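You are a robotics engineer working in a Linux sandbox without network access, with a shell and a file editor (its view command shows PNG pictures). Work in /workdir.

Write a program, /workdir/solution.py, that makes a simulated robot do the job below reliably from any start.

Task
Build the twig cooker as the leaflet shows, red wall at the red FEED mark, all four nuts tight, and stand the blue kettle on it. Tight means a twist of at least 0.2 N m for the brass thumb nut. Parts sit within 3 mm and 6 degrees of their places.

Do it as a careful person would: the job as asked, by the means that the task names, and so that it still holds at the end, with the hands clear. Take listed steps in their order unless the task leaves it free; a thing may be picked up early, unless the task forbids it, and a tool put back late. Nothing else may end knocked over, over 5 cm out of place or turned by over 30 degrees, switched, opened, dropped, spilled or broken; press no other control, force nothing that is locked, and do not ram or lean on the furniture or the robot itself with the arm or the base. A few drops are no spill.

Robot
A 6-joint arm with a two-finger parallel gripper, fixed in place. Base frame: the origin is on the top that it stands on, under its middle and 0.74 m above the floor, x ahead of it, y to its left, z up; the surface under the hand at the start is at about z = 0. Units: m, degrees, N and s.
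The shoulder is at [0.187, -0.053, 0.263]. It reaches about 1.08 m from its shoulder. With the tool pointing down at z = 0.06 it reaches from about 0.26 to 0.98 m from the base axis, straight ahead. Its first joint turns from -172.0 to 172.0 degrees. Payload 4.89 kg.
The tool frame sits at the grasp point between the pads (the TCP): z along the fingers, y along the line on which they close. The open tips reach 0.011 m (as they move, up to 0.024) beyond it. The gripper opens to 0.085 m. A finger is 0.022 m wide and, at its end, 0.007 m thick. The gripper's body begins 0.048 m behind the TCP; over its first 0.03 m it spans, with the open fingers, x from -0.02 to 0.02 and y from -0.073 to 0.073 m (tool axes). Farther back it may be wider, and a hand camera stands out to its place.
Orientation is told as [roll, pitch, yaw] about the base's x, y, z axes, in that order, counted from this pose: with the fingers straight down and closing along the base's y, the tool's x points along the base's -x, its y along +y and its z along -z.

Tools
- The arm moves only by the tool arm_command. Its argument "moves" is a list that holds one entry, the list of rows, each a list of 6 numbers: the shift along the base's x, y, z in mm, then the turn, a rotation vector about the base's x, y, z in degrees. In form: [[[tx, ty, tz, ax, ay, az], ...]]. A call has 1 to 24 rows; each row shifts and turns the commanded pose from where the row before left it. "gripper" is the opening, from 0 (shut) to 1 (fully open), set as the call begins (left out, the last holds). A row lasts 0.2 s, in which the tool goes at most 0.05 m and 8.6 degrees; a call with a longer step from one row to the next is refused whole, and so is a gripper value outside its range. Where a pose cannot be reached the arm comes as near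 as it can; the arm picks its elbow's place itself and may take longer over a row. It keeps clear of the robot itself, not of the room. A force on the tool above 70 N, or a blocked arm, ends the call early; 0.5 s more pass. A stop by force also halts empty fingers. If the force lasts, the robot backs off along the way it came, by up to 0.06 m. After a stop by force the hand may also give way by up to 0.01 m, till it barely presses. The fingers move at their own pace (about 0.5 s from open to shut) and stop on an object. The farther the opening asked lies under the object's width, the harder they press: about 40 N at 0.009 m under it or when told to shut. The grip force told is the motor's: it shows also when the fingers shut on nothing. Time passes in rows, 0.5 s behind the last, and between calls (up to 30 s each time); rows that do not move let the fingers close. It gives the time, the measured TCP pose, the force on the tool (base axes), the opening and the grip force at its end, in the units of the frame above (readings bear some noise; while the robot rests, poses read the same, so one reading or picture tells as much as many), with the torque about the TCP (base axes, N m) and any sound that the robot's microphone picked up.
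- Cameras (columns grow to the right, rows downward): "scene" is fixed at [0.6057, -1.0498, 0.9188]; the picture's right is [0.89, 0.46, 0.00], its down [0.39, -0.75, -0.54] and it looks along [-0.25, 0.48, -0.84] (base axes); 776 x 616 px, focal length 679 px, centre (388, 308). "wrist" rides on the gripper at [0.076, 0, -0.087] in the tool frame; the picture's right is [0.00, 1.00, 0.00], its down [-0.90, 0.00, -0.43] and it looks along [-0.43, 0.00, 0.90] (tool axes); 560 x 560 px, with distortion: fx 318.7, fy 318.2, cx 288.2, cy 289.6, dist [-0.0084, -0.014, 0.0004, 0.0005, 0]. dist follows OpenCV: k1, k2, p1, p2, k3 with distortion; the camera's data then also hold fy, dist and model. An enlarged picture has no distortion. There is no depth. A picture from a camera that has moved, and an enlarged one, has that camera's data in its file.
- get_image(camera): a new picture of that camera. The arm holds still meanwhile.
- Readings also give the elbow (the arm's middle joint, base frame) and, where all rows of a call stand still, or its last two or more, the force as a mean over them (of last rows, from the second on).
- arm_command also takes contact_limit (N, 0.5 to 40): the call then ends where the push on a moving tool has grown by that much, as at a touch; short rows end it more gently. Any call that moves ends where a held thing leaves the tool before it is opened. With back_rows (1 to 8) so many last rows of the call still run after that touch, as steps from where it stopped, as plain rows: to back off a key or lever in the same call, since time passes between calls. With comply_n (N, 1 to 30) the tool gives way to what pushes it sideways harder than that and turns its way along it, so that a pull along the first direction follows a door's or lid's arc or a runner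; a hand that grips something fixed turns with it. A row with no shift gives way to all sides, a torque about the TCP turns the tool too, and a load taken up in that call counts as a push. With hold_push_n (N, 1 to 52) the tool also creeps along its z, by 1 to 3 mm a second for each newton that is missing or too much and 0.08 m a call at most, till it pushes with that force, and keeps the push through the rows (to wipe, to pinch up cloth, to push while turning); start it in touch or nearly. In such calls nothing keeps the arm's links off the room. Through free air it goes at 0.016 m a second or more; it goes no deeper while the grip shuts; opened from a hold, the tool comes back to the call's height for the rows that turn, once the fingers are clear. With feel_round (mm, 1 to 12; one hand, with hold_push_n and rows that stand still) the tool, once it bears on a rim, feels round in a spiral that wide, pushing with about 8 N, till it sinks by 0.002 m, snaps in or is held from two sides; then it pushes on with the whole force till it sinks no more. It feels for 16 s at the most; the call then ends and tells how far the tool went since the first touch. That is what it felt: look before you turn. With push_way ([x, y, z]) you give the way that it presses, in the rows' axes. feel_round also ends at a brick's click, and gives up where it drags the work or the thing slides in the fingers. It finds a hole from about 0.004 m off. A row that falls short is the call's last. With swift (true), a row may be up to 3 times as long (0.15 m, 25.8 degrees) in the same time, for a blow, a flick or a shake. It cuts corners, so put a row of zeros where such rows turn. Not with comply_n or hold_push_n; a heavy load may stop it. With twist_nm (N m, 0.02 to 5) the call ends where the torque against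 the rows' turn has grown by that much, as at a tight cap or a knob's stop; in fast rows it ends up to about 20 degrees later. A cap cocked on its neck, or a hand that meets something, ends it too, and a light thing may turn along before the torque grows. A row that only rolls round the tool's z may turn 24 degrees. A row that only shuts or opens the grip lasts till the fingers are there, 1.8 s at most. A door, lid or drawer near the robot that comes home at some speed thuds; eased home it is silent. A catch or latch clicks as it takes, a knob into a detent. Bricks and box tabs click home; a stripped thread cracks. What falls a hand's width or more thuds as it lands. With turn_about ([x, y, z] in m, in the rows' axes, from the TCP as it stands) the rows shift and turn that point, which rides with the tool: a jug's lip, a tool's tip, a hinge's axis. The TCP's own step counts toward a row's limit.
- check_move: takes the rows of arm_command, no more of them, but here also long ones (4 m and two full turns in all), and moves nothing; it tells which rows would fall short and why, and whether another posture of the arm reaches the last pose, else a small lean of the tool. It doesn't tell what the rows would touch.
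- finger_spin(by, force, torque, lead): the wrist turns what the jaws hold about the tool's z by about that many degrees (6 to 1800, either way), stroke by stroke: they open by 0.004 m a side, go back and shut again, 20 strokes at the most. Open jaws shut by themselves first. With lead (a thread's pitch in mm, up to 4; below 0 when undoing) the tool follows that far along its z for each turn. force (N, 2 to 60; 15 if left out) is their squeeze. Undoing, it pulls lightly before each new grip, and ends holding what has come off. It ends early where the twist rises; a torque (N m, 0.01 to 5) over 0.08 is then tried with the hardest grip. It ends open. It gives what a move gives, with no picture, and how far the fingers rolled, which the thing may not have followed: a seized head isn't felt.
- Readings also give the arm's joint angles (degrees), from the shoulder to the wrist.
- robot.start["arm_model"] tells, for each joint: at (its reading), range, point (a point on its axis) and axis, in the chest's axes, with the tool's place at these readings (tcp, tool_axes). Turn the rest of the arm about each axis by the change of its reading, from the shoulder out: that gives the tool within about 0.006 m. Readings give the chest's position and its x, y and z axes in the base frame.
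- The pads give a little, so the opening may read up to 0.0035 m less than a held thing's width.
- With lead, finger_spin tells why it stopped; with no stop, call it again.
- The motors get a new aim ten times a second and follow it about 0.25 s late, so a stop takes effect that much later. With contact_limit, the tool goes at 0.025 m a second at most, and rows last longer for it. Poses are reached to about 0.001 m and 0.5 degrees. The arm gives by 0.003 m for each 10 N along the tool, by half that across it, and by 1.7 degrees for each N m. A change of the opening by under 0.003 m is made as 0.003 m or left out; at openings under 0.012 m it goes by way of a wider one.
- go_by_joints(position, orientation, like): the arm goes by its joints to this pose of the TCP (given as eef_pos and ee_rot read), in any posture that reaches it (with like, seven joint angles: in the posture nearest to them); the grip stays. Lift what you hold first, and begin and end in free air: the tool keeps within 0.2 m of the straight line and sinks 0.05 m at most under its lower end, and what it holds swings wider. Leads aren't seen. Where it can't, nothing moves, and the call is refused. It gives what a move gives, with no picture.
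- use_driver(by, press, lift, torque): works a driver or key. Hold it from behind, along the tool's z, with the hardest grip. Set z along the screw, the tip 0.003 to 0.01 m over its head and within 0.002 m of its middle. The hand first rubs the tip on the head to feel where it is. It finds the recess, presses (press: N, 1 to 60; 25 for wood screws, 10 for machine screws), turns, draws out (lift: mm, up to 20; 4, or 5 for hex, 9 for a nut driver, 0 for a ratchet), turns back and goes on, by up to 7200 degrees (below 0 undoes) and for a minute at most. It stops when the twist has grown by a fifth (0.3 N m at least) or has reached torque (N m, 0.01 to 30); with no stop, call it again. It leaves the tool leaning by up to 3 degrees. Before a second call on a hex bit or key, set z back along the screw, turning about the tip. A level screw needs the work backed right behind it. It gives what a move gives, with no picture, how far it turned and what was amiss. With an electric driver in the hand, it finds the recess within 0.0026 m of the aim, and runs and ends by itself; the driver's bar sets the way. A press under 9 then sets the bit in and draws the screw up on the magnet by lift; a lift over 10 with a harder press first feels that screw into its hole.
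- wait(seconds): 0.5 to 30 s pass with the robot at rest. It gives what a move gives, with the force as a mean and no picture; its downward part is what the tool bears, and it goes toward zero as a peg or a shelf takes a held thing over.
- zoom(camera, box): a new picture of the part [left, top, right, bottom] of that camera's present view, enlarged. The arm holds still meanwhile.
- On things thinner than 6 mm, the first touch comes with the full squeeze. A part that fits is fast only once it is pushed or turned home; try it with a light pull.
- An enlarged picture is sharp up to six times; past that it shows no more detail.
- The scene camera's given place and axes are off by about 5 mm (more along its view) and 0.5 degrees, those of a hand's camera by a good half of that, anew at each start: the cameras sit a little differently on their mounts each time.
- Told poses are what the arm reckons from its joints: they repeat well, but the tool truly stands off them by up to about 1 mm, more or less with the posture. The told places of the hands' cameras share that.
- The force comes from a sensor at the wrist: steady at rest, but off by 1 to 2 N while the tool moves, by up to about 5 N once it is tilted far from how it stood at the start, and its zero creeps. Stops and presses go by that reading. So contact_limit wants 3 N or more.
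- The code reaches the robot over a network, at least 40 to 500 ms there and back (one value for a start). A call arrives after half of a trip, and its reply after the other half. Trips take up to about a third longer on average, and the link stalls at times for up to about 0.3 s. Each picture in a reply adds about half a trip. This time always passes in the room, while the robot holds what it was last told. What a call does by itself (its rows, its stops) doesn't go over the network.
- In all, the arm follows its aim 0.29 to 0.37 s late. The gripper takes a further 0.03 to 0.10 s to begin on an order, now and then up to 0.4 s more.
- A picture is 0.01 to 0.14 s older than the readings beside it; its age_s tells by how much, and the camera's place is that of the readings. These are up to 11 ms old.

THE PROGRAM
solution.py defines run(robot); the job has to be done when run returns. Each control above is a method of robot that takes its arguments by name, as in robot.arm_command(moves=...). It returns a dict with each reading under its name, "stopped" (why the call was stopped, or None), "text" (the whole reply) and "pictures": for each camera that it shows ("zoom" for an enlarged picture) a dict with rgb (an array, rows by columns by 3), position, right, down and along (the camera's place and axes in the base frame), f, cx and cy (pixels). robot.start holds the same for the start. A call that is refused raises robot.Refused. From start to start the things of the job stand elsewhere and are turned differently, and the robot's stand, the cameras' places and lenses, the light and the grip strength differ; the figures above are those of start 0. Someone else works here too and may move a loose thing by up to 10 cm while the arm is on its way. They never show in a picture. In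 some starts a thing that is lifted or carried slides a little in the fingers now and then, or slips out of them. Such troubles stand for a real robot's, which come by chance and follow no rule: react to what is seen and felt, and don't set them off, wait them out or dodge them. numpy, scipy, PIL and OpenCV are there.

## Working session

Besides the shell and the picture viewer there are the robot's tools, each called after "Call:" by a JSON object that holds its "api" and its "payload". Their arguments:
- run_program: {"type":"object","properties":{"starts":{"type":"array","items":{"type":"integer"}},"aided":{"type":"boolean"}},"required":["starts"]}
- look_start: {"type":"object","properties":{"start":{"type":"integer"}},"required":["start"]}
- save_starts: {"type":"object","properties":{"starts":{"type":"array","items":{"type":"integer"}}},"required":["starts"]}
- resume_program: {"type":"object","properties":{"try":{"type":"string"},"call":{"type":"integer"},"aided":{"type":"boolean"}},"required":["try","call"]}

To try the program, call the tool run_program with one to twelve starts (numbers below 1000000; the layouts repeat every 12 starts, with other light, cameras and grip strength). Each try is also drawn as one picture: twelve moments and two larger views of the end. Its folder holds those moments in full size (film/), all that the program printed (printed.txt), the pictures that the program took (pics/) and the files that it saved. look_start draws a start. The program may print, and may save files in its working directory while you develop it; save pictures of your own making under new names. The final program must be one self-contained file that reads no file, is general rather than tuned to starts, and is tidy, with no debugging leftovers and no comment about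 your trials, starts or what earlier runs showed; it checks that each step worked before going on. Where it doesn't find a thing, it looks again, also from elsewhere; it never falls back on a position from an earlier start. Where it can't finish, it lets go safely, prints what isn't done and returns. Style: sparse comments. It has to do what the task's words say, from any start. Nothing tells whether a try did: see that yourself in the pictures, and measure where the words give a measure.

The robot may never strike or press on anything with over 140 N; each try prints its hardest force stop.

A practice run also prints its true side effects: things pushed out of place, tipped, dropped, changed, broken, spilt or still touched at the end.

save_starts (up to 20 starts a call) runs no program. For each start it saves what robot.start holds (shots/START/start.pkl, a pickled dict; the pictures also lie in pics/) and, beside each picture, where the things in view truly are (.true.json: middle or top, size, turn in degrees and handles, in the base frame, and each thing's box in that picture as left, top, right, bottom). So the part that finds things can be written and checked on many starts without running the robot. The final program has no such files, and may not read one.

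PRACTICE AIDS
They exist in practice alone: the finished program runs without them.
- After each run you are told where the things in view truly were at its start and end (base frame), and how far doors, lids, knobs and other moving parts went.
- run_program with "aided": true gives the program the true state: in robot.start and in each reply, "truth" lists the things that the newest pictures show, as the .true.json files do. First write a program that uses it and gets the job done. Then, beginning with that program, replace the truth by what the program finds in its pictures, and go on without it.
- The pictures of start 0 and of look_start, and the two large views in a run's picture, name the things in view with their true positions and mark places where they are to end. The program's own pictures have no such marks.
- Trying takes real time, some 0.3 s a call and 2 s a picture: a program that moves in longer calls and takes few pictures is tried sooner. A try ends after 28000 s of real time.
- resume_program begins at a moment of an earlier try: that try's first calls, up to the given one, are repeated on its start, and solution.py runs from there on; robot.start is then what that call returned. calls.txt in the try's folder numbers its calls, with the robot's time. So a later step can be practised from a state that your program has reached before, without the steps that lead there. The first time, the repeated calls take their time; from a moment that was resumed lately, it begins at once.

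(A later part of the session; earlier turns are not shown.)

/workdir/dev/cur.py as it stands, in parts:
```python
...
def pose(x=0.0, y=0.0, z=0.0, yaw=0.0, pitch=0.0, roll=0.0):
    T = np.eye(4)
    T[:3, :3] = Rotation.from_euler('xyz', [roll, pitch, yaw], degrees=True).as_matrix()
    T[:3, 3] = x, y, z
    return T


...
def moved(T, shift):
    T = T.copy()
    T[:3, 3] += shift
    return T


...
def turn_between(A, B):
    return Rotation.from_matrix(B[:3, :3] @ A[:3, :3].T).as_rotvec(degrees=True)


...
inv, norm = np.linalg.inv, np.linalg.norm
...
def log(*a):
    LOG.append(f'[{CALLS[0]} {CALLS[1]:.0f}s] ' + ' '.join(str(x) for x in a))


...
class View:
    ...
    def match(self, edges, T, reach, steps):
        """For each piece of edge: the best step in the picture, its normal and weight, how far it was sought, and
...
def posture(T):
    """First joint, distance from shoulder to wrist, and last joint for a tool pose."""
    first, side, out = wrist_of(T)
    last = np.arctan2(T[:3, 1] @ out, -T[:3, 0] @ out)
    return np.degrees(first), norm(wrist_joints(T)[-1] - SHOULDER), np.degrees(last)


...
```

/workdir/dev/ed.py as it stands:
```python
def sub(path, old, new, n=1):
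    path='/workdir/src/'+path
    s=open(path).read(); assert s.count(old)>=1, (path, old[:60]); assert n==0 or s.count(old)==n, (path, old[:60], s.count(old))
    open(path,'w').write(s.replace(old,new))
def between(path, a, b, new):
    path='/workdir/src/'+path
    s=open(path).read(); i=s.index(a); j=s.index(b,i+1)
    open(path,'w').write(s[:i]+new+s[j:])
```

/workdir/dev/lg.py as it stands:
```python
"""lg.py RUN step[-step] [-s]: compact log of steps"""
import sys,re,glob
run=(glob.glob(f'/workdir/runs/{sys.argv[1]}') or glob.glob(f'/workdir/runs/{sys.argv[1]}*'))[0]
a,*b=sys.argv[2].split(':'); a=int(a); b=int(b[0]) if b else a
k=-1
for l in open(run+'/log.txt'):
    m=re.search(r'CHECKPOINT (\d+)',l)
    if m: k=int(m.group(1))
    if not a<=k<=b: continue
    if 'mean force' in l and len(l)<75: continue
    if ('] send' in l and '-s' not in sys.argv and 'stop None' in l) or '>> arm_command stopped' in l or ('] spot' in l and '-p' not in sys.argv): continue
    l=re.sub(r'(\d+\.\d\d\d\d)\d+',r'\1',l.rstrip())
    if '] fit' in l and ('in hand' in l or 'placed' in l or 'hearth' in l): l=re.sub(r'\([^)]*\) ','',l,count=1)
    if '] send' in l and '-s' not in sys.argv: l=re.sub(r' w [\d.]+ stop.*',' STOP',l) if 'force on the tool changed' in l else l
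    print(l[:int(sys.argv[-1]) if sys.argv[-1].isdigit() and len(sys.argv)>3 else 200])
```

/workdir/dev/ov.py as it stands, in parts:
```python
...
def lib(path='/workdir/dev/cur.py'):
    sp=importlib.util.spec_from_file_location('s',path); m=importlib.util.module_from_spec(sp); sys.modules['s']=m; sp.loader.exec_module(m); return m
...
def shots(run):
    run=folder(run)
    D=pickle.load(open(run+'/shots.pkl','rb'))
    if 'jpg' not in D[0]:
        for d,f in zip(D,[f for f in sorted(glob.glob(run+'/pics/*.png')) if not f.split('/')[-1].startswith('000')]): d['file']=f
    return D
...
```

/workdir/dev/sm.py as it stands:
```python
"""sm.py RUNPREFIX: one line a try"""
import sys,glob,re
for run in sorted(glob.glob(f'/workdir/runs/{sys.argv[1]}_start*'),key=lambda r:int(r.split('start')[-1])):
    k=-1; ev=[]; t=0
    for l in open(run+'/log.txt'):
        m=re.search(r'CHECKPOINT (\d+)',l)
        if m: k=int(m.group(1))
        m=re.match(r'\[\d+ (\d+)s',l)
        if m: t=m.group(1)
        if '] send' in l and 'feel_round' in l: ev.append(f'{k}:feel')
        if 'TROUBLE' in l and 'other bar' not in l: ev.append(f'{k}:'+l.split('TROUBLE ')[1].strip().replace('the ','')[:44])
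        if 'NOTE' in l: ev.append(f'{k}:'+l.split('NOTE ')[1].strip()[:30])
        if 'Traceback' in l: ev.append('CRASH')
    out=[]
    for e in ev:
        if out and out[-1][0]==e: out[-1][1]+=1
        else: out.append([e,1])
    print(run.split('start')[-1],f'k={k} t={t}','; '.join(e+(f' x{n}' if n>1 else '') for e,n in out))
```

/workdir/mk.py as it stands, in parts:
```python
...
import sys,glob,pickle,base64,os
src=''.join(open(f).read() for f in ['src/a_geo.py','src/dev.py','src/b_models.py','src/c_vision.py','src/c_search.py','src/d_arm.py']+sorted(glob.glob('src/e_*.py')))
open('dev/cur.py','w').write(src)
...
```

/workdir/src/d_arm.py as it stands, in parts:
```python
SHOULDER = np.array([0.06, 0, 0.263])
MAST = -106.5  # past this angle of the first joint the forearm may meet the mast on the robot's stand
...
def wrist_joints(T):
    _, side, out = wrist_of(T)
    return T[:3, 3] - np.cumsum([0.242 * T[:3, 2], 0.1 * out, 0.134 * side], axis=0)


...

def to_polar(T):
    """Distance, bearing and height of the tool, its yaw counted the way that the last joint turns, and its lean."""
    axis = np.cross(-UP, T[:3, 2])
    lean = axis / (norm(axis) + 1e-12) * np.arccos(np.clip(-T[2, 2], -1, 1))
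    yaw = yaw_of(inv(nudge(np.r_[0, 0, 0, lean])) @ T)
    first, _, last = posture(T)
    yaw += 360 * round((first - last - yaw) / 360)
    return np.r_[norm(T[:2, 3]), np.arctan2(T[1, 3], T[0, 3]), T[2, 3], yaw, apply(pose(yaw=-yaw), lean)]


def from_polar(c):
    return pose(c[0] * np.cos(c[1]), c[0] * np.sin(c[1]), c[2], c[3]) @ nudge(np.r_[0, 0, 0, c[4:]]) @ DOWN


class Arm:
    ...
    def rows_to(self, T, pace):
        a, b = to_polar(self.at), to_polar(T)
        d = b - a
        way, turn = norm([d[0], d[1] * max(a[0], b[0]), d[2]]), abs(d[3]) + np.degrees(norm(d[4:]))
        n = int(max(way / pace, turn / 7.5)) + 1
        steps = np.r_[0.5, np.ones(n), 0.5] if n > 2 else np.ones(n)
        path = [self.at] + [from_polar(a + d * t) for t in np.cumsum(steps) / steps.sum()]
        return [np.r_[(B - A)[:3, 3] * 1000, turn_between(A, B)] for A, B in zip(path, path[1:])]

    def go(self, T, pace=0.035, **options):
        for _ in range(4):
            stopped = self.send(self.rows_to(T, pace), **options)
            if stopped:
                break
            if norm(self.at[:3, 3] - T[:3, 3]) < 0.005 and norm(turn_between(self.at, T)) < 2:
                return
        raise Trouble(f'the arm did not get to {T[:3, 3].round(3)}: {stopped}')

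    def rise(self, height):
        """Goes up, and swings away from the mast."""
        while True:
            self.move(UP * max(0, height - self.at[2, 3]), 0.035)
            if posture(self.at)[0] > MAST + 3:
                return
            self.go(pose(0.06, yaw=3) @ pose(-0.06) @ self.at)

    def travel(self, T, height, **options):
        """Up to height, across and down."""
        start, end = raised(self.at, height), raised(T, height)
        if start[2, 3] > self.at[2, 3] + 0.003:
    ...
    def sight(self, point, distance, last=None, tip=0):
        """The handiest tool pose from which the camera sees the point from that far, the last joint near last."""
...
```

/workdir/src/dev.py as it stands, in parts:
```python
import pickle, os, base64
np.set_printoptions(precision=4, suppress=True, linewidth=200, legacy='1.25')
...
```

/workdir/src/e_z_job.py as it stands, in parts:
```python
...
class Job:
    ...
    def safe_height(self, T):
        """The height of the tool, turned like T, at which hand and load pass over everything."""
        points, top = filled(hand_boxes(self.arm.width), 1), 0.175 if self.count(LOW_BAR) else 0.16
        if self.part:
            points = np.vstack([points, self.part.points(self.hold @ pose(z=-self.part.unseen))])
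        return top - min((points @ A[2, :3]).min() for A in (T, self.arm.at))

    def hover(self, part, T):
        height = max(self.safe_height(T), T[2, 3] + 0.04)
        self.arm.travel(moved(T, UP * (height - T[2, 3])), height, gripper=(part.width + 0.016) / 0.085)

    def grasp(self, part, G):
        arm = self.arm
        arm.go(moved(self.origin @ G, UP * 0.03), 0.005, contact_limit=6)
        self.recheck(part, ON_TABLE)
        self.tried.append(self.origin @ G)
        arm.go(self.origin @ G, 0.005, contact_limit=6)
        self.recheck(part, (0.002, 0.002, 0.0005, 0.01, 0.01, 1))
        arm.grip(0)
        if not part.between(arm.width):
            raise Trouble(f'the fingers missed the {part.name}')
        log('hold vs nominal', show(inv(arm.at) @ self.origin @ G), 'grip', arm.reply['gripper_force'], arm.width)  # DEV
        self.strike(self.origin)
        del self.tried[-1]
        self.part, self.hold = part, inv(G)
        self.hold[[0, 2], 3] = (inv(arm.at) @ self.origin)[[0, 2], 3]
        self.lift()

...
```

```bash
cd /workdir && python dev/sm.py 022; python dev/lg.py 022_start134 2 | grep -v "fit hearth\|truth" | sed -n '8,26p' | cut -c1-330; echo; python dev/lg.py 022_start132 0:3 | grep -n "examined\|plan\|TROUBLE\|fit fallen\|feel\|bottom\|hold vs" | cut -c1-210 | tail -32
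```

```text
132 k=8 t=922 0:DROPPED; 0:dropped; 0:examined post [84]; 1:feel; 2:DROPPED; 2:dropped; 2:examined post [0]; 3:post is out of reach; 3:examined post [97]; 3:post had fallen over; 3:examined post [90]; 3:post had fallen over; 3:examined post [0]; 3:feel; 3:post has turned hand; 3:feel; 5:arm did not get to [ 0.266 -0.516  0.196]: s; 5:grate is not where it was; 6:DROPPED; 6:dropped; 6:examined vented wall [0]; 7:DROPPED; 7:dropped; 7:examined vented wall []
133 k=8 t=596 0:DROPPED; 0:dropped; 0:examined post [0]; 2:DROPPED; 2:dropped; 2:examined post [0]; 6:DROPPED; 6:dropped; 6:examined vented wall [0]; 7:DROPPED; 7:dropped; 7:examined vented wall [0]
134 k=2 t=336 0:DROPPED; 0:dropped; 0:examined post [0]; 2:DROPPED; 2:dropped; 2:examined post [0]; 2:arm did not get to [ 0.084 -0.472  0.191]: N; 2:arm did not get to [ 0.095 -0.42   0.309]: N x10; CRASH
135 k=8 t=671 0:DROPPED; 0:dropped; 0:examined post [0]; 2:DROPPED; 2:dropped; 2:examined post [0]; 2:stopped in row 8: held thing left tool; comm; 2:examined post [0]; 6:DROPPED; 6:dropped; 6:examined vented wall [0]; 7:DROPPED; 7:dropped; 7:examined vented wall [35]; 7:vented wall had fallen over; 7:examined vented wall [0]; 7:arm did not get to [0.359 0.009 0.28 ]: stop; 7:examined vented wall []
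137 k=8 t=638 0:DROPPED; 0:dropped; 0:examined post [0]; 2:DROPPED; 2:dropped; 2:examined post [0]; 6:DROPPED; 6:dropped; 6:examined vented wall []; 7:DROPPED; 7:dropped; 7:examined vented wall [35]; 7:vented wall had fallen over; 7:examined vented wall [0]; 7:second look
139 k=8 t=846 0:DROPPED; 0:dropped; 0:examined post [0]; 2:DROPPED; 2:dropped; 2:examined post [0]; 4:second look x3; 4:ash pan is not in its place; 6:DROPPED; 6:dropped; 6:examined vented wall [34]; 6:vented wall had fallen over; 6:examined vented wall [0]; 7:DROPPED; 7:dropped; 7:examined vented wall [34]; 7:vented wall had fallen over; 7:examined vented wall [0]
[104 185s] NOTE DROPPED
[104 185s] TROUBLE dropped
[113 200s] NOTE examined post [0]
[113 200s] fit post_edges (83.80 -471.58 11.81 | -0.00 0.00 -172.62) None shot 40  TRUE [-0.8 -1.4  0.2] tilt 0
[113 200s] plan post 0.52 (0.00 0.00 93.00 | 180.00 0.00 180.00) (65.00 -65.00 12.00 | 0.00 0.00 -90.00)
[114 205s]    >> arm_command out of reach, approached as far as the arm can: row 5 (row 5: the arm would meet the robot's body; short by 0.003 m and 4.0 degrees)
[115 206s]    >> arm_command out of reach, approached as far as the arm can: row 1 (row 1: the arm would meet the robot's body; short by 0.005 m and 6.0 degrees)
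[116 207s]    >> arm_command out of reach, approached as far as the arm can: row 1 (row 1: the arm would meet the robot's body; short by 0.002 m and 3.0 degrees)
[117 208s]    >> arm_command out of reach, approached as far as the arm can: row 1 (row 1: the arm would meet the robot's body; short by 0.005 m and 6.0 degrees)
[118 209s]    >> arm_command out of reach, approached as far as the arm can: row 1 (row 1: the arm would meet the robot's body; short by 0.002 m and 3.0 degrees)
[119 210s]    >> arm_command out of reach, approached as far as the arm can: row 1 (row 1: the arm would meet the robot's body; short by 0.005 m and 6.0 degrees)
[120 211s]    >> arm_command out of reach, approached as far as the arm can: row 1 (row 1: the arm would meet the robot's body; short by 0.002 m and 3.0 degrees)
[121 212s]    >> arm_command out of reach, approached as far as the arm can: row 1 (row 1: the arm would meet the robot's body; short by 0.005 m and 6.0 degrees)
[121 212s] TROUBLE the arm did not get to [ 0.084 -0.472  0.191]: None
[126 220s]    >> arm_command out of reach, approached as far as the arm can: row 15 (row 15: the arm would meet the robot's body; short by 0.007 m and 6.0 degrees)
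[127 221s]    >> arm_command out of reach, approached as far as the arm can: row 1 (row 1: the arm would meet the robot's body; short by 0.003 m and 3.0 degrees)
[128 222s]    >> arm_command out of reach, approached as far as the arm can: row 1 (row 1: the arm would meet the robot's body; short by 0.003 m and 3.0 degrees)
[129 223s]    >> arm_command out of reach, approached as far as the arm can: row 1 (row 1: the arm would meet the robot's body; short by 0.003 m and 3.0 degrees)
[129 223s] TROUBLE the arm did not get to [ 0.095 -0.42   0.309]: None

38:[89 184s] bottom (62.74 65.26 42.28 | -0.32 0.47 -0.08)
41:[91 191s] send 3 {'hold_push_n': 6, 'feel_round': 3, 'push_way': [0, 0, -1]} [ 0.2074 -0.4433  0.1033] F [0.7 0.6 3. ] M [0.03, 0.03, -0.04] w 0.0201 stop stopped in row 3: it sank and bears again, or
43:[92 193s] bottom (65.24 64.75 10.90 | -0.10 -0.55 0.19)
46:[95 197s] plan post 14.3 (5.14 -0.00 91.13 | 180.00 40.00 -0.00) (65.00 -65.00 12.00 | 0.00 0.00 0.00)
50:[102 211s] hold vs nominal (-0.27 0.13 0.22 | -0.07 0.30 -0.09) grip 27.4 0.0201
52:[107 220s] TROUBLE dropped
54:[116 236s] NOTE examined post [0]
56:[116 236s] plan post 14.3 (-5.14 0.00 91.13 | 180.00 40.00 180.00) (65.00 -65.00 12.00 | 0.00 0.00 180.00)
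60:[123 254s] hold vs nominal (0.61 0.54 -0.64 | -0.07 -0.00 -0.21) grip 26.8 0.0201
67:[142 296s] bottom (64.61 -65.27 11.08 | 0.16 0.20 -179.87)
70:[145 300s] TROUBLE the post is out of reach
72:[154 318s] NOTE examined post [97]
73:[154 318s] fit fallen_post_edges (375.37 -763.44 21.52 | -179.15 -83.40 -116.50) None shot 53  TRUE [ 0.1 -0.8  0.2] tilt 84
74:[154 318s] plan post 69.35 (20.00 -0.00 50.00 | -180.00 90.00 0.00) (445.37 -382.09 12.00 | 120.00 -90.00 0.00)
75:[158 335s] fit fallen_post_edges (375.26 -763.62 21.74 | -179.15 -83.40 -116.50) 1.0 shot 54  TRUE [ 0.2 -0.6  0. ] tilt 84
76:[160 339s] fit fallen_post_edges (375.12 -763.70 21.51 | -179.16 -83.40 -116.62) 1.0 shot 55  TRUE [ 0.5 -0.6  0.2] tilt 84
77:[161 341s] hold vs nominal (0.02 0.40 0.67 | -0.14 -0.01 0.37) grip 26.6 0.0201
79:[169 364s] TROUBLE the post had fallen over
81:[178 380s] NOTE examined post [90]
82:[178 380s] fit fallen_post_edges (495.15 -468.62 9.75 | 0.01 -89.86 -60.06) None shot 59  TRUE [-0.2 -0.7  0.1] tilt 90
83:[178 380s] plan post 17.63 (16.26 -0.00 3.74 | -0.00 -45.00 0.00) (470.37 -425.40 102.00 | -180.00 0.00 120.00)
84:[182 397s] fit fallen_post_edges (494.88 -468.88 9.88 | 0.01 -89.86 -60.12) 1.0 shot 60  TRUE [ 0.  -0.5  0. ] tilt 90
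85:[184 400s] fit fallen_post_edges (495.03 -468.96 9.96 | 0.00 -89.86 -60.07) 1.0 shot 61  TRUE [-0.1 -0.4 -0.1] tilt 90
86:[185 403s] hold vs nominal (-0.75 -0.24 0.20 | 0.05 -0.16 -0.45) grip 26.6 0.0201
88:[193 426s] TROUBLE the post had fallen over
93:[202 443s] NOTE examined post [0]
95:[202 443s] plan post 0.09 (0.00 0.00 93.00 | 180.00 0.00 -90.00) (-65.00 -65.00 12.00 | 0.00 0.00 90.00)
102:[209 460s] hold vs nominal (-0.50 0.09 0.96 | 0.00 0.00 -0.54) grip 26.7 0.0201
110:[227 493s] bottom (-66.16 -64.81 114.34 | 0.28 -0.20 90.00)
113:[229 505s] TROUBLE the post has turned the hand
121:[246 536s] bottom (-65.64 -65.12 113.71 | 0.19 -0.06 89.74)
125:[250 556s] bottom (-66.47 -64.84 10.98 | 0.48 -0.25 89.80)
```

```bash
cd /workdir && python dev/lg.py 022_start132 3 -s | sed -n '/202 443s\] plan/,$p' | grep -v "send 2 {'gripper\|send 4 {}" | cut -c1-250 | sed -n '9,36p'; echo; python dev/lg.py 022_start132 1 -s | grep -A7 "lined up" | tail -9 | cut -c1-250
```

```text
[208 458s] truth format []
[208 458s] fit post_edges (471.43 -426.29 -1.66 | -0.00 -0.00 -149.36) 1.0 shot 68
[209 460s] hold vs nominal (-0.50 0.09 0.96 | 0.00 0.00 -0.54) grip 26.7 0.0201
[210 463s] send 8 {} [ 0.4711 -0.4256  0.1319] F [-0.1  0.2 -1.2] M [0.0, -0.02, 0.01] w 0.0201 stop None
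[211 463s] truth format [{'name': 'cooker hearth', 'centre': [0.278, -0.517, 0.065], 'size': [0.176, 0.198, 0.129], 'yaw': 85.0, 'tilt': 0, 'foot_top_z': [0.0, 0.129]}, {'name': 'grooved post', 'centr
[211 463s] fit held_post_edges 1.0 shot 69 in hand (0.27 -0.25 -0.55 | -0.09 0.50 0.01) TRUE [0.1 0.6 1.5] tilt 180
[212 466s] send 6 {} [ 0.4712 -0.4256  0.2543] F [-0.1  0.2 -1.1] M [0.01, -0.01, -0.02] w 0.0201 stop None
[213 469s] send 9 {} [ 0.325  -0.5863  0.2534] F [ 0.5  0.8 -0.7] M [-0.07, 0.08, -0.02] w 0.0201 stop None
[214 470s] send 1 {} [ 0.3258 -0.5853  0.2528] F [ 0.1  0.1 -1. ] M [0.05, 0.01, 0.01] w 0.0201 stop None
[215 470s] fit held_post_edges 0.92 shot 70 in hand (0.83 -0.44 -0.88 | 0.05 -0.56 -0.09) TRUE [ 0.6 -1.  -0.3] tilt 180
[216 470s] fit hearth_edges 0.93 shot 71 hearth (0.14 -0.46 0.22 | 0.00 -0.00 -0.00)
[224 486s] lined up 7 [ 0.3717 -0.1635  0.6335] [ 0.0769  0.1332 -0.3188]
[225 486s] fit held_post_edges 0.95 shot 72 in hand (0.04 0.15 0.03 | 0.04 -0.01 0.02) TRUE [ 0.7 -0.3  0.3] tilt 180
[226 492s] send 17 {'contact_limit': 4} [ 0.3262 -0.5865  0.2132] F [ 0.3  0.7 -0.5] M [-0.06, 0.05, 0.0] w 0.0201 stop None
[227 493s] send 24 {'contact_limit': 8} [ 0.3264 -0.5875  0.2071] F [ 1.  -1.5  0.9] M [-0.17, 0.03, 0.0] w 0.0201 stop stopped in row 4: the force on the tool changed by as much as was asked; the com
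[227 493s] bottom (-66.16 -64.81 114.34 | 0.28 -0.20 90.00)
[228 493s] fit held_post_edges 0.91 shot 73 in hand (-0.37 0.10 -0.06 | 0.31 1.16 -0.11) TRUE [ 0.4 -0.6  0.4] tilt 179
[229 505s]    >> arm_command mean force: [0.23, -0.46, 1.17] | the tool went since the first touch: [0.0004, -0.0027, -0.0689]
[229 505s] send 3 {'hold_push_n': 6, 'feel_round': 3, 'push_way': [0, 0, -1]} [ 0.3267 -0.5896  0.1381] F [-0.7 -0.9 -0.8] M [-0.15, 0.06, 0.04] w 0.0201 stop None
[229 505s] TROUBLE the post has turned the hand
[230 508s] send 12 {} [ 0.3266 -0.5894  0.2533] F [-0.2 -0.3 -1.6] M [0.07, -0.04, -0.01] w 0.0201 stop None
[231 508s] truth [('grooved post', [0.337, -0.456, 0.062], 86.0, 0), ('grooved post', [0.207, -0.446, 0.062], 85.0, 0), ('grooved post', [0.196, -0.575, 0.062], -5.0, 0), ('grooved post', [0.326, -0.5
[232 510s] send 2 {} [ 0.3268 -0.586   0.2531] F [ 0.   0.1 -0.3] M [0.02, -0.01, 0.01] w 0.0201 stop None
[233 511s] send 1 {} [ 0.3263 -0.5867  0.2516] F [ 0.3  0.2 -0.2] M [0.01, 0.05, -0.03] w 0.0201 stop None
[234 511s] first 0.5119 (3.03 -0.34 2.38 | -0.79 -2.31 0.03)
[234 511s] fit held_post_edges 0.93 shot 75 in hand (3.12 -0.47 0.06 | -0.87 -8.73 0.20) TRUE [ 0.1 -0.3  0.6] tilt 171
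[235 511s] fit hearth_edges 0.96 shot 76 hearth (-0.03 0.07 -0.06 | 0.00 -0.00 -0.02)
[236 517s] send 5 {} [ 0.3264 -0.5896  0.227 ] F [ 0.4  0.  -0.8] M [0.03, 0.07, 0.03] w 0.0201 stop None

[86 174s] lined up 4 [-0.0591 -0.1281 -0.0276] [-0.2858  0.1078  0.042 ]
[87 174s] fit held_post_edges 0.92 shot 32 in hand (0.24 -0.50 -0.01 | -0.04 -0.07 0.06) TRUE [0.8 1.3 0.6] tilt 0
[88 179s] send 17 {'contact_limit': 4} [ 0.2067 -0.4416  0.2129] F [0.7 0.4 1.6] M [0.06, 0.05, -0.04] w 0.0201 stop None
[89 184s] send 24 {'contact_limit': 8} [ 0.2067 -0.443   0.1353] F [ 1.9 -3.7 -1. ] M [-0.02, 0.05, -0.04] w 0.0201 stop stopped in row 22: the force on the tool changed by as much as was asked; the c
[89 184s] bottom (62.74 65.26 42.28 | -0.32 0.47 -0.08)
[90 184s] fit held_post_edges 0.97 shot 33 in hand (0.67 0.13 -1.14 | -0.29 0.03 -0.08) TRUE [0.6 0.1 0.6] tilt 1
[91 191s]    >> arm_command mean force: [0.96, -0.87, 3.16] | the tool went since the first touch: [0.0004, -0.0004, -0.0292] | stopped in row 3: it sank and bears again, or is held from two sides; th
[91 191s] send 3 {'hold_push_n': 6, 'feel_round': 3, 'push_way': [0, 0, -1]} [ 0.2074 -0.4433  0.1033] F [0.7 0.6 3. ] M [0.03, 0.03, -0.04] w 0.0201 stop stopped in row 3: it sank and bears again, or
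```

```bash
cd /workdir && python dev/lg.py 022_start139 4 | cut -c1-170 | sed -n '3,24p'; grep -h "meet the robot" runs/0*/log.txt | wc -l; grep -l "meet the robot" runs/0*/log.txt; python - <<'E'
import sys; sys.path.insert(0,'/workdir/dev')
from ov import *
import re
S=lib()
L=open('/workdir/runs/022_start134/log.txt').read().split('\n')
print([l[:200] for l in L if re.match(r'\[(114|126) ',l) and 'send' in l])
for d in shots('022_start134')[-22:]: print(d['call'],d['tool'][:3,3].round(3),np.round(S.posture(d['tool']),2),end='; ')
E
grep -n "^11[45]\b\|^12[67]\b" runs/022_start134/calls.txt | cut -c1-200
```

```text
[186 384s] fit pan_edges (440.50 -303.89 -0.23 | -0.00 -0.00 93.63) 1.0 shot 57  TRUE [ 0.5 -0.1  0.2] tilt 0
[189 392s] fit pan_edges (441.16 -304.18 -1.13 | -0.00 -0.00 93.46) 1.0 shot 58  TRUE [-0.2  0.2  1.1] tilt 0
[191 396s] fit pan_edges (441.21 -304.58 -1.15 | -0.00 -0.00 93.46) 0.96 shot 59  TRUE [-0.2  0.6  1.1] tilt 0
[192 398s] hold vs nominal (-0.07 -0.16 0.15 | 0.10 -0.40 -0.26) grip 25.5 0.0028
[194 400s] fit pan_rim_edges 0.9 shot 60 in hand (0.55 -0.49 0.76 | 0.30 -0.24 0.02) TRUE [0.2 1.1 1.6] tilt 0
[198 409s] fit pan_rim_edges 0.84 shot 61 in hand (-0.95 -0.12 5.95 | -0.08 0.11 -0.04) TRUE [0.2 1.4 1.9] tilt 1
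[199 409s] fit hearth_edges 0.85 shot 62 hearth (0.10 0.10 -0.18 | -0.00 0.00 -0.01)
[204 420s] lined up 5 [ 0.1524  0.0105 -0.3898] [ 0.0511 -0.0843  0.1629]
[205 420s] fit pan_rim_edges 0.87 shot 63 in hand (0.18 0.13 0.11 | -0.18 0.10 0.01) TRUE [0.  0.6 1.9] tilt 1
[207 425s] send 9 {'contact_limit': 6} [ 0.3646 -0.514   0.0473] F [0.1 0.5 1.6] M [-0.1, -0.03, 0.0] STOP
[207 425s] bottom (0.32 -0.38 9.60 | -0.07 0.09 -30.27)
[210 429s] fit pan_rim_edges 0.29 shot 64 placed (-4.79 4.02 -3.71 | -0.34 -0.15 0.00) TRUE [-1.3  0.7  3.7] tilt 0
[210 429s] NOTE second look
[212 433s] fit pan_rim_edges 0.92 shot 65 placed (-5.01 5.80 -0.64 | 0.12 0.10 -0.00) TRUE [0.3 0.2 0.6] tilt 0
[212 433s] NOTE second look
[214 437s] fit pan_rim_edges 0.91 shot 66 placed (-4.92 5.79 -0.54 | 0.12 0.07 0.02) TRUE [0.2 0.1 0.5] tilt 0
[214 437s] NOTE second look
[214 437s] TROUBLE the ash pan is not in its place
[216 439s] truth [('feed wall', [0.378, -0.72, 0.06], 98.0, 1), ('vented wall', [0.329, -0.727, 0.06], 98.0, 1), ('vented wall', [0.279, -0.734, 0.06], 98.0, 1), ('vented
[216 439s] plan ash pan 21.22 (-39.60 -39.60 31.00 | 180.00 0.00 -45.00) (0.00 0.00 12.00 | 0.00 0.00 60.00)
[218 445s] fit pan_edges (304.34 -538.12 11.51 | 0.27 0.09 67.01) 0.88 shot 68  TRUE [0.6 0.1 0.5] tilt 0
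[221 453s] fit pan_edges (304.58 -537.67 11.48 | 0.27 0.09 67.05) 0.93 shot 69  TRUE [ 0.4 -0.3  0.5] tilt 0
66
runs/012_start26/log.txt
runs/015_start26/log.txt
runs/015_start36/log.txt
runs/020_start100/log.txt
runs/022_start134/log.txt
["[114 205s] send 24 {'gripper': 0.4235294117647059} [ 0.0485 -0.5674  0.2819] F [-0.8 -0.2 -0.2] M [0.03, -0.12, -0.03] w 0.036 stop None", '[126 220s] send 22 {} [ 0.0807 -0.4742  0.3029] F [-0.2  0.2 -0.6] M [-0.04, -0.05, -0.02] w 0.036 stop None']
123 [ 0.049 -0.567  0.302] [-108.4     0.59 -116.91]; 125 [ 0.043 -0.563  0.293] [-106.4     0.62 -138.54]; 131 [ 0.081 -0.474  0.308] [-111.24    0.43  -58.75]; 133 [ 0.043 -0.563  0.294] [-106.37    0.61 -138.37]; 139 [ 0.08  -0.474  0.309] [-111.2     0.43  -58.75]; 141 [ 0.043 -0.563  0.294] [-106.22    0.62 -138.3 ]; 147 [ 0.08  -0.474  0.304] [-111.31    0.42  -58.62]; 149 [ 0.043 -0.563  0.293] [-106.26    0.61 -138.38]; 155 [ 0.08  -0.474  0.303] [-111.31    0.42  -59.01]; 157 [ 0.044 -0.563  0.293] [-106.26    0.61 -138.52]; 163 [ 0.08  -0.474  0.303] [-111.38    0.42  -59.  ]; 165 [ 0.043 -0.563  0.294] [-106.26    0.62 -138.43]; 171 [ 0.08  -0.474  0.303] [-111.06    0.42  -58.17]; 173 [ 0.043 -0.563  0.294] [-106.21    0.62 -138.35]; 179 [ 0.08  -0.474  0.302] [-111.25    0.42  -58.25]; 181 [ 0.043 -0.562  0.294] [-106.43    0.61 -138.39]; 187 [ 0.08  -0.474  0.309] [-111.2     0.43  -58.67]; 189 [ 0.043 -0.563  0.293] [-106.38    0.61 -138.45]; 195 [ 0.08  -0.474  0.31 ] [-111.27    0.43  -58.78]; 197 [ 0.043 -0.563  0.294] [-106.25    0.61 -138.21]; 203 [ 0.08  -0.474  0.31 ] [-111.24    0.43  -59.1 ]; 205 [ 0.08  -0.474  0.31 ] [-111.24    0.43  -59.11]; 114:114 204.6 s arm_command
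115:115 205.7 s arm_command
126:126 219.6 s arm_command
127:127 220.6 s arm_command
```

```bash
cd /workdir && python - <<'E'
import sys; sys.path.insert(0,'dev')
from ed import *
f='d_arm.py'
sub(f,'''def to_polar(T):''','''def swung(T, angle):
    return pose(*SHOULDER, angle) @ pose(*-SHOULDER) @ T


def eased(T, ends):
    """A pose on the way between two ends, kept off the mast and within the arm's stretch as well as they are."""
    (first, *firsts), (stretch, *stretches), _ = zip(*map(posture, [T, *ends]))
    inward = -T[:3, 3] * (1, 1, 0) / norm(T[:2, 3])
    return swung(moved(T, inward * max(0, stretch - max(0.81, *stretches))), max(0, min(MAST, *firsts) - first))


def to_polar(T):''')
between(f,'''        steps = np.r_[0.5''','''    def go(self''','''        while True:
            steps = np.r_[0.5, np.ones(n), 0.5] if n > 2 else np.ones(n)
            path = [self.at] + [eased(from_polar(a + d * t), (self.at, T)) for t in np.cumsum(steps) / steps.sum()]
            rows = np.array([np.r_[(B - A)[:3, 3] * 1000, turn_between(A, B)] for A, B in zip(path, path[1:])])
            if n > 200 or (norm(rows.reshape(-1, 2, 3), axis=2) < (48, 8.4)).all():
                return rows
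            n += 1

''')
sub(f,"self.go(pose(0.06, yaw=3) @ pose(-0.06) @ self.at)","self.go(swung(self.at, 3))")
f='e_z_job.py'
sub(f,'''        self.tried.append(self.origin @ G)
''','')
sub(f,'''        height = max(self.safe_height(T), T[2, 3] + 0.04)
''','''        self.tried.append(T)
        height = max(self.safe_height(T), T[2, 3] + 0.04)
''')
sub('dev.py',"import pickle, os, base64","import pickle, os, base64, warnings\nwarnings.simplefilter('ignore')")
E
python mk.py; python - <<'E'
import sys; sys.path.insert(0,'/workdir/dev')
from ov import *
S=lib()
class R: start=dict(ee_rot=[0,0,0],eef_pos=[.4,0,.3],wrist_force=[0,0,0],grip_width=.085)
a=S.Arm(R); D=shots('022_start134'); rng=np.random.default_rng(0)
a.at=D[-3]['tool']; 
for p in ((0.084,-0.472,0.06),(0.35,-0.95,0.01),(0.3,0.0,0.01),(0.9,0.3,0.01)):
  Ts=[a.sight(np.array(p),0.35,l,10) for l in (100,0,-100)]
  for A,B in zip(Ts,Ts[1:]+Ts[:1]):
    a.at=A; rows=a.rows_to(B,0.035); T=A.copy(); ps=[]
    for r in rows:
        T[:3,3]+=r[:3]/1000; T[:3,:3]=S.Rotation.from_rotvec(r[3:],degrees=True).as_matrix()@T[:3,:3]; ps.append((*S.posture(T)[:2],S.norm((S.wrist_joints(T)[0]-S.SHOULDER)[:2])))
    ps=np.array(ps); print(p,len(rows),ps[:,0].min().round(1),ps[:,1].max().round(3),ps[:,2].min().round(3),abs(T-B).max().round(5))
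E
HACK=nut python mk.py 15
```

```text
(0.084, -0.472, 0.06) 15 -103.9 0.477 0.382 0.0
(0.084, -0.472, 0.06) 22 -106.5 0.615 0.384 0.0
(0.084, -0.472, 0.06) 34 -106.5 0.612 0.46 0.0
(0.35, -0.95, 0.01) 15 -81.1 0.787 0.78 0.0
(0.35, -0.95, 0.01) 20 -88.1 0.789 0.783 0.0
(0.35, -0.95, 0.01) 31 -87.7 0.808 0.872 0.0
(0.3, 0.0, 0.01) 17 -23.9 0.286 0.26 0.0
(0.3, 0.0, 0.01) 18 -52.8 0.283 0.234 0.0
(0.3, 0.0, 0.01) 29 -53.2 0.276 0.209 0.0
(0.9, 0.3, 0.01) 11 11.8 0.791 0.801 0.0
(0.9, 0.3, 0.01) 15 4.8 0.797 0.802 0.0
(0.9, 0.3, 0.01) 23 5.0 0.795 0.838 0.0
```

Call:
{"api": "run_program", "payload": {"starts": [140,141,142,143,146,150], "aided": true}}

```text
start 140: the program ran to its end; ended at 1684 s after 837 calls; force stops 0; side effects: none; picture: runs/023_start140/film.png
truly, at the start (base frame, m): cooker hearth middle [0.296, -0.52, 0.065], turned 77.0 degrees; grooved post middle [0.38, -0.939, 0.062], turned 69.0 degrees; grooved post middle [0.398, -0.893, 0.062], turned 69.0 degrees; grooved post middle [0.314, -0.914, 0.062], turned 69.0 degrees; grooved post middle [0.332, -0.867, 0.062], turned 69.0 degrees; feed wall middle [0.379, -0.745, 0.06], turned 99.0 degrees; vented wall middle [0.33, -0.753, 0.06], turned 99.0 degrees; vented wall middle [0.28, -0.761, 0.06], turned 99.0 degrees; vented wall middle [0.231, -0.769, 0.06], turned 99.0 degrees; ash pan middle [0.43, -0.321, 0.012], turned 75.0 degrees; fire grate middle [0.419, -0.12, 0.014], turned 103.0 degrees; top plate middle [0.237, -0.3, 0.01], turned 75.0 degrees; pot bar middle [0.479, -0.728, 0.022], turned 99.0 degrees; pot bar middle [0.43, -0.736, 0.022], turned 99.0 degrees; blue billy kettle middle [0.212, -0.092, 0.06], turned -166.0 degrees; brass thumb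 nut middle [0.499, -0.631, 0.009], turned 87.0 degrees
truly, at the end (base frame, m): cooker hearth middle [0.296, -0.519, 0.065], turned 77.0 degrees; grooved post middle [0.334, -0.594, 0.062], turned -11.0 degrees; grooved post middle [0.363, -0.468, 0.062], turned 76.0 degrees; grooved post middle [0.237, -0.439, 0.062], turned 77.0 degrees; grooved post middle [0.207, -0.566, 0.062], turned 77.0 degrees; feed wall middle [0.348, -0.531, 0.062], turned 77.0 degrees; vented wall middle [0.3, -0.453, 0.062], turned 167.0 degrees; vented wall middle [0.271, -0.58, 0.062], turned 167.0 degrees; vented wall middle [0.222, -0.503, 0.062], turned 77.0 degrees; ash pan middle [0.286, -0.517, 0.024], turned 55.0 degrees; fire grate middle [0.285, -0.517, 0.044], turned 77.0 degrees; top plate middle [0.285, -0.517, 0.121], turned 77.0 degrees; pot bar middle [0.478, -0.728, 0.022], turned 99.0 degrees; pot bar middle [0.429, -0.736, 0.022], turned 99.0 degrees; blue billy kettle middle [0.212, -0.092, 0.06], turned -166.0 degrees; brass thumb nut middle [0.236, -0.439, 0.124], turned -9.0 degrees
dropped; trying again
dropped; trying again
the nut had fallen over; trying again
dropped; trying again
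the nut had fallen over; trying again
the nut had fallen over; trying again
the nut had fallen over; trying again
the nut had fallen over; trying again
dropped; trying again
the nut had fallen over; trying again
the arm did not get to [ 0.44  -0.335  0.054]: stopped in row 6: the held thing left the tool; the commanded pose is now the measured one; trying again
the nut is out of reach; trying again
the nut is out of reach; trying again
the nut is out of reach; trying again
the nut is out of reach; trying again
the nut is out of reach; trying again
the nut is out of reach; trying again
the nut is out of reach
^^^^^^^^^^^^^^
  File "solution.py", line 1342, in persist
    raise Trouble('giving up')
<run_path>.Trouble: giving up

start 141: the program ran to its end; ended at 1534 s after 777 calls; force stops 0; side effects: none; picture: runs/023_start141/film.png
truly, at the start (base frame, m): cooker hearth middle [0.289, -0.531, 0.065], turned 104.0 degrees; grooved post middle [0.281, -0.898, 0.062], turned 99.0 degrees; grooved post middle [0.273, -0.849, 0.062], turned 99.0 degrees; grooved post middle [0.212, -0.909, 0.062], turned 99.0 degrees; grooved post middle [0.204, -0.86, 0.062], turned 99.0 degrees; feed wall middle [0.345, -0.735, 0.06], turned 83.0 degrees; vented wall middle [0.295, -0.728, 0.06], turned 83.0 degrees; vented wall middle [0.246, -0.722, 0.06], turned 83.0 degrees; vented wall middle [0.196, -0.715, 0.06], turned 83.0 degrees; ash pan middle [0.4, -0.316, 0.012], turned 90.0 degrees; fire grate middle [0.435, -0.122, 0.014], turned 79.0 degrees; top plate middle [0.227, -0.301, 0.01], turned 73.0 degrees; pot bar middle [0.445, -0.748, 0.022], turned 83.0 degrees; pot bar middle [0.395, -0.741, 0.022], turned 83.0 degrees; blue billy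 kettle middle [0.231, -0.085, 0.06], turned 153.0 degrees; brass thumb nut middle [0.469, -0.635, 0.009], turned 87.0 degrees
truly, at the end (base frame, m): cooker hearth middle [0.288, -0.53, 0.065], turned 104.0 degrees; grooved post middle [0.356, -0.581, 0.062], turned 104.0 degrees; grooved post middle [0.199, -0.486, 0.062], turned 104.0 degrees; grooved post middle [0.325, -0.455, 0.062], turned 104.0 degrees; grooved post middle [0.23, -0.612, 0.062], turned 104.0 degrees; feed wall middle [0.341, -0.518, 0.062], turned 103.0 degrees; vented wall middle [0.263, -0.47, 0.062], turned 14.0 degrees; vented wall middle [0.294, -0.596, 0.062], turned 14.0 degrees; vented wall middle [0.215, -0.549, 0.062], turned 104.0 degrees; ash pan middle [0.276, -0.533, 0.024], turned 55.0 degrees; fire grate middle [0.277, -0.533, 0.044], turned 103.0 degrees; top plate middle [0.278, -0.533, 0.121], turned 14.0 degrees; pot bar middle [0.445, -0.747, 0.022], turned 83.0 degrees; pot bar middle [0.395, -0.741, 0.022], turned 83.0 degrees; blue billy kettle middle [0.231, -0.085, 0.06], turned 153.0 degrees; brass thumb nut middle [0.496, -0.648, 0.013], turned -165.0 degrees
the grate is not where it was; trying again
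dropped; trying again
dropped; trying again
the arm did not get to [ 0.47  -0.637  0.029]: stopped in row 8: the force on the tool changed by as much as was asked; the commanded pose now lies on the row's line, as far along as the tool got; trying again
the nut had fallen over; trying again
dropped; trying again
the nut had fallen over; trying again
the nut had fallen over; trying again
the nut is out of reach; trying again
the nut is out of reach; trying again
the nut is out of reach; trying again
the nut is out of reach; trying again
the nut is out of reach; trying again
the nut is out of reach; trying again
the nut is out of reach; trying again
the nut is out of reach; trying again
the nut is out of reach; trying again
the nut is out of reach; trying again
the nut is out of reach; trying again
the nut is out of reach
^^^^^^^^^^^^^^
  File "solution.py", line 1342, in persist
    raise Trouble('giving up')
<run_path>.Trouble: giving up

start 142: the program ran to its end; ended at 2709 s after 1063 calls; force stops 0; side effects: twig nut2 on the floor; picture: runs/023_start142/film.png
truly, at the start (base frame, m): cooker hearth middle [0.293, -0.542, 0.065], turned 85.0 degrees; grooved post middle [0.319, -0.915, 0.062], turned 97.0 degrees; grooved post middle [0.313, -0.866, 0.062], turned 97.0 degrees; grooved post middle [0.25, -0.924, 0.062], turned 97.0 degrees; grooved post middle [0.243, -0.875, 0.062], turned 97.0 degrees; feed wall middle [0.361, -0.732, 0.06], turned 103.0 degrees; vented wall middle [0.312, -0.743, 0.06], turned 103.0 degrees; vented wall middle [0.263, -0.754, 0.06], turned 103.0 degrees; vented wall middle [0.215, -0.765, 0.06], turned 103.0 degrees; ash pan middle [0.42, -0.311, 0.012], turned 102.0 degrees; fire grate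 middle [0.456, -0.132, 0.014], turned 76.0 degrees; top plate middle [0.246, -0.288, 0.01], turned 95.0 degrees; pot bar middle [0.46, -0.71, 0.022], turned 103.0 degrees; pot bar middle [0.411, -0.721, 0.022], turned 103.0 degrees; blue billy kettle middle [0.198, -0.089, 0.06], turned -158.0 degrees; brass thumb nut middle [0.46, -0.611, 0.009], turned 82.0 degrees
truly, at the end (base frame, m): cooker hearth middle [0.293, -0.541, 0.065], turned 85.0 degrees; grooved post middle [0.34, -0.61, 0.062], turned 88.0 degrees; grooved post middle [0.223, -0.469, 0.062], turned 85.0 degrees; grooved post middle [0.353, -0.481, 0.062], turned 84.0 degrees; grooved post middle [0.211, -0.598, 0.062], turned 84.0 degrees; feed wall middle [0.346, -0.546, 0.062], turned 85.0 degrees; vented wall middle [0.287, -0.475, 0.062], turned 175.0 degrees; vented wall middle [0.275, -0.605, 0.062], turned 174.0 degrees; vented wall middle [0.217, -0.534, 0.062], turned 85.0 degrees; ash pan middle [0.282, -0.54, 0.024], turned 78.0 degrees; fire grate middle [0.282, -0.54, 0.044], turned 84.0 degrees; top plate middle [0.282, -0.54, 0.121], turned 84.0 degrees; pot bar middle [0.458, -0.71, 0.022], turned 103.0 degrees; pot bar middle [0.41, -0.721, 0.022], turned 103.0 degrees; blue billy kettle middle [0.198, -0.089, 0.06], turned -158.0 degrees; brass thumb nut middle [0.353, -0.481, 0.124], turned -126.0 degrees
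dropped; trying again
dropped; trying again
dropped; trying again
the nut had fallen over; trying again
the nut had fallen over; trying again
the nut is not to be found; trying again
the nut is not to be found; trying again
the nut is not to be found; trying again
the nut is not to be found; trying again
the nut is not to be found; trying again
the nut is not to be found; trying again
the nut is not to be found; trying again
the nut is not to be found; trying again
the nut is not to be found; trying again
the nut is not to be found; trying again
the nut is not to be found; trying again
the nut is not to be found
^^^^^^^^^^^^^^
  File "solution.py", line 1342, in persist
    raise Trouble('giving up')
<run_path>.Trouble: giving up

start 143: the program ran to its end; ended at 1760 s after 863 calls; force stops 0; side effects: none; picture: runs/023_start143/film.png
truly, at the start (base frame, m): cooker hearth middle [0.305, -0.512, 0.065], turned 115.0 degrees; grooved post middle [0.371, -0.902, 0.062], turned 117.0 degrees; grooved post middle [0.348, -0.857, 0.062], turned 117.0 degrees; grooved post middle [0.308, -0.934, 0.062], turned 117.0 degrees; grooved post middle [0.286, -0.889, 0.062], turned 117.0 degrees; feed wall middle [0.343, -0.736, 0.06], turned 94.0 degrees; vented wall middle [0.293, -0.74, 0.06], turned 94.0 degrees; vented wall middle [0.244, -0.744, 0.06], turned 94.0 degrees; vented wall middle [0.194, -0.748, 0.06], turned 94.0 degrees; ash pan middle [0.44, -0.315, 0.012], turned 90.0 degrees; fire grate middle [0.456, -0.174, 0.014], turned 81.0 degrees; top plate middle [0.255, -0.282, 0.01], turned 96.0 degrees; pot bar middle [0.444, -0.728, 0.022], turned 94.0 degrees; pot bar middle [0.394, -0.732, 0.022], turned 94.0 degrees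; blue billy kettle middle [0.214, -0.095, 0.06], turned 160.0 degrees; brass thumb nut middle [0.494, -0.617, 0.009], turned 97.0 degrees
truly, at the end (base frame, m): cooker hearth middle [0.305, -0.512, 0.065], turned 115.0 degrees; grooved post middle [0.326, -0.429, 0.062], turned 116.0 degrees; grooved post middle [0.264, -0.603, 0.062], turned 115.0 degrees; grooved post middle [0.381, -0.547, 0.062], turned 117.0 degrees; grooved post middle [0.208, -0.485, 0.062], turned 115.0 degrees; feed wall middle [0.353, -0.487, 0.062], turned 115.0 degrees; vented wall middle [0.322, -0.576, 0.062], turned 25.0 degrees; vented wall middle [0.236, -0.543, 0.062], turned 115.0 degrees; vented wall middle [0.266, -0.458, 0.062], turned 25.0 degrees; ash pan middle [0.295, -0.516, 0.024], turned 87.0 degrees; fire grate middle [0.295, -0.517, 0.044], turned 64.0 degrees; top plate middle [0.294, -0.516, 0.121], turned 25.0 degrees; pot bar middle [0.444, -0.728, 0.022], turned 94.0 degrees; pot bar middle [0.394, -0.732, 0.022], turned 94.0 degrees; blue billy kettle middle [0.214, -0.095, 0.06], turned 160.0 degrees; brass thumb nut middle [0.208, -0.485, 0.124], turned 83.0 degrees
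the vented wall is out of reach; trying again
dropped; trying again
dropped; trying again
the nut had fallen over; trying again
the nut had fallen over; trying again
dropped; trying again
the nut had fallen over; trying again
the nut had fallen over; trying again
the nut had fallen over; trying again
the nut had fallen over; trying again
dropped; trying again
the nut had fallen over; trying again
the nut had fallen over; trying again

start 146: the program ran to its end; ended at 1297 s after 617 calls; force stops 0; side effects: twig nut1 on the floor; picture: runs/023_start146/film.png
truly, at the start (base frame, m): cooker hearth middle [0.506, -0.31, 0.065], turned 8.0 degrees; grooved post middle [0.083, -0.49, 0.062], turned 9.0 degrees; grooved post middle [0.132, -0.481, 0.062], turned 9.0 degrees; grooved post middle [0.072, -0.42, 0.062], turned 9.0 degrees; grooved post middle [0.121, -0.412, 0.062], turned 9.0 degrees; feed wall middle [0.241, -0.401, 0.06], turned 3.0 degrees; vented wall middle [0.238, -0.351, 0.06], turned 3.0 degrees; vented wall middle [0.235, -0.302, 0.06], turned 3.0 degrees; vented wall middle [0.232, -0.252, 0.06], turned 3.0 degrees; ash pan middle [0.684, -0.443, 0.012], turned 2.0 degrees; fire grate middle [0.835, -0.45, 0.014], turned 12.0 degrees; top plate middle [0.713, -0.236, 0.01], turned -1.0 degrees; pot bar middle [0.246, -0.502, 0.022], turned 3.0 degrees; pot bar middle [0.243, -0.452, 0.022], turned 3.0 degrees; blue billy kettle middle [0.89, -0.28, 0.06], turned 72.0 degrees; brass thumb nut middle [0.359, -0.416, 0.009], turned 6.0 degrees
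truly, at the end (base frame, m): cooker hearth middle [0.506, -0.31, 0.065], turned 8.0 degrees; grooved post middle [0.578, -0.354, 0.062], turned 99.0 degrees; grooved post middle [0.449, -0.373, 0.062], turned 8.0 degrees; grooved post middle [0.43, -0.244, 0.062], turned 98.0 degrees; grooved post middle [0.559, -0.225, 0.062], turned 9.0 degrees; feed wall middle [0.513, -0.364, 0.062], turned 8.0 degrees; vented wall middle [0.569, -0.289, 0.062], turned -82.0 degrees; vented wall middle [0.44, -0.309, 0.062], turned -82.0 degrees; vented wall middle [0.494, -0.235, 0.062], turned 8.0 degrees; ash pan middle [0.505, -0.298, 0.024], turned -28.0 degrees; fire grate middle [0.504, -0.299, 0.044], turned 8.0 degrees; top plate middle [0.504, -0.299, 0.121], turned 8.0 degrees; pot bar middle [0.246, -0.501, 0.022], turned 3.0 degrees; pot bar middle [0.243, -0.451, 0.022], turned 3.0 degrees; blue billy kettle middle [0.89, -0.28, 0.06], turned 72.0 degrees; brass thumb nut middle [0.43, -0.244, 0.124], turned -68.0 degrees
the nut is not where it was; trying again
dropped; trying again
dropped; trying again
the nut had fallen over; trying again
the nut is out of reach; trying again
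the nut is out of reach; trying again
the nut is out of reach; trying again
the nut is out of reach; trying again
the nut is out of reach; trying again
the nut is out of reach; trying again
the nut is out of reach; trying again
the nut is out of reach; trying again
the nut is out of reach; trying again
the nut is out of reach; trying again
the nut is out of reach
^^^^^^^^^^^^^^
  File "solution.py", line 1342, in persist
    raise Trouble('giving up')
<run_path>.Trouble: giving up

start 150: the program ran to its end; ended at 2878 s after 1080 calls; force stops 0; side effects: twig nut3 on the floor; picture: runs/023_start150/film.png
truly, at the start (base frame, m): cooker hearth middle [0.324, -0.52, 0.065], turned 97.0 degrees; grooved post middle [0.37, -0.939, 0.062], turned 72.0 degrees; grooved post middle [0.385, -0.891, 0.062], turned 72.0 degrees; grooved post middle [0.303, -0.918, 0.062], turned 72.0 degrees; grooved post middle [0.318, -0.87, 0.062], turned 72.0 degrees; feed wall middle [0.398, -0.741, 0.06], turned 97.0 degrees; vented wall middle [0.349, -0.747, 0.06], turned 97.0 degrees; vented wall middle [0.299, -0.753, 0.06], turned 97.0 degrees; vented wall middle [0.249, -0.76, 0.06], turned 97.0 degrees; ash pan middle [0.462, -0.314, 0.012], turned 85.0 degrees; fire grate middle [0.416, -0.128, 0.014], turned 83.0 degrees; top plate middle [0.239, -0.307, 0.01], turned 107.0 degrees; pot bar middle [0.499, -0.729, 0.022], turned 97.0 degrees; pot bar middle [0.449, -0.735, 0.022], turned 97.0 degrees; blue billy kettle middle [0.24, -0.138, 0.06], turned 179.0 degrees; brass thumb nut middle [0.472, -0.601, 0.009], turned 88.0 degrees
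truly, at the end (base frame, m): cooker hearth middle [0.323, -0.52, 0.065], turned 97.0 degrees; grooved post middle [0.384, -0.578, 0.062], turned 7.0 degrees; grooved post middle [0.369, -0.448, 0.062], turned 97.0 degrees; grooved post middle [0.24, -0.464, 0.062], turned 97.0 degrees; grooved post middle [0.255, -0.593, 0.062], turned 97.0 degrees; feed wall middle [0.377, -0.514, 0.062], turned 97.0 degrees; vented wall middle [0.304, -0.457, 0.062], turned -173.0 degrees; vented wall middle [0.319, -0.586, 0.062], turned -173.0 degrees; ash pan middle [0.313, -0.521, 0.024], turned 56.0 degrees; fire grate middle [0.312, -0.521, 0.044], turned 90.0 degrees; top plate middle [0.312, -0.521, 0.121], turned -173.0 degrees; pot bar middle [0.498, -0.729, 0.022], turned 97.0 degrees; pot bar middle [0.448, -0.735, 0.022], turned 97.0 degrees; blue billy kettle middle [0.24, -0.138, 0.06], turned 179.0 degrees; brass thumb nut middle [0.24, -0.464, 0.124], turned 132.0 degrees; brass thumb nut middle [0.369, -0.449, 0.124], turned -169.0 degrees
dropped; trying again
dropped; trying again
the nut had fallen over; trying again
dropped; trying again
the arm did not get to [ 0.508 -0.565  0.198]: stopped in row 10: the held thing left the tool; the commanded pose is now the measured one; trying again
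the nut is not where it was; trying again
the nut had fallen over; trying again
the nut had fallen over; trying again
the nut is not to be found; trying again
the nut is not to be found; trying again
the nut is not to be found; trying again
the nut is not to be found; trying again
the nut is not to be found; trying again
the nut is not to be found; trying again
the nut is not to be found; trying again
the nut is not to be found; trying again
the nut is not to be found; trying again
the nut is not to be found; trying again
the nut is not to be found; trying again
the nut is not to be found
^^^^^^^^^^^^^^
  File "solution.py", line 1342, in persist
    raise Trouble('giving up')
<run_path>.Trouble: giving up
```

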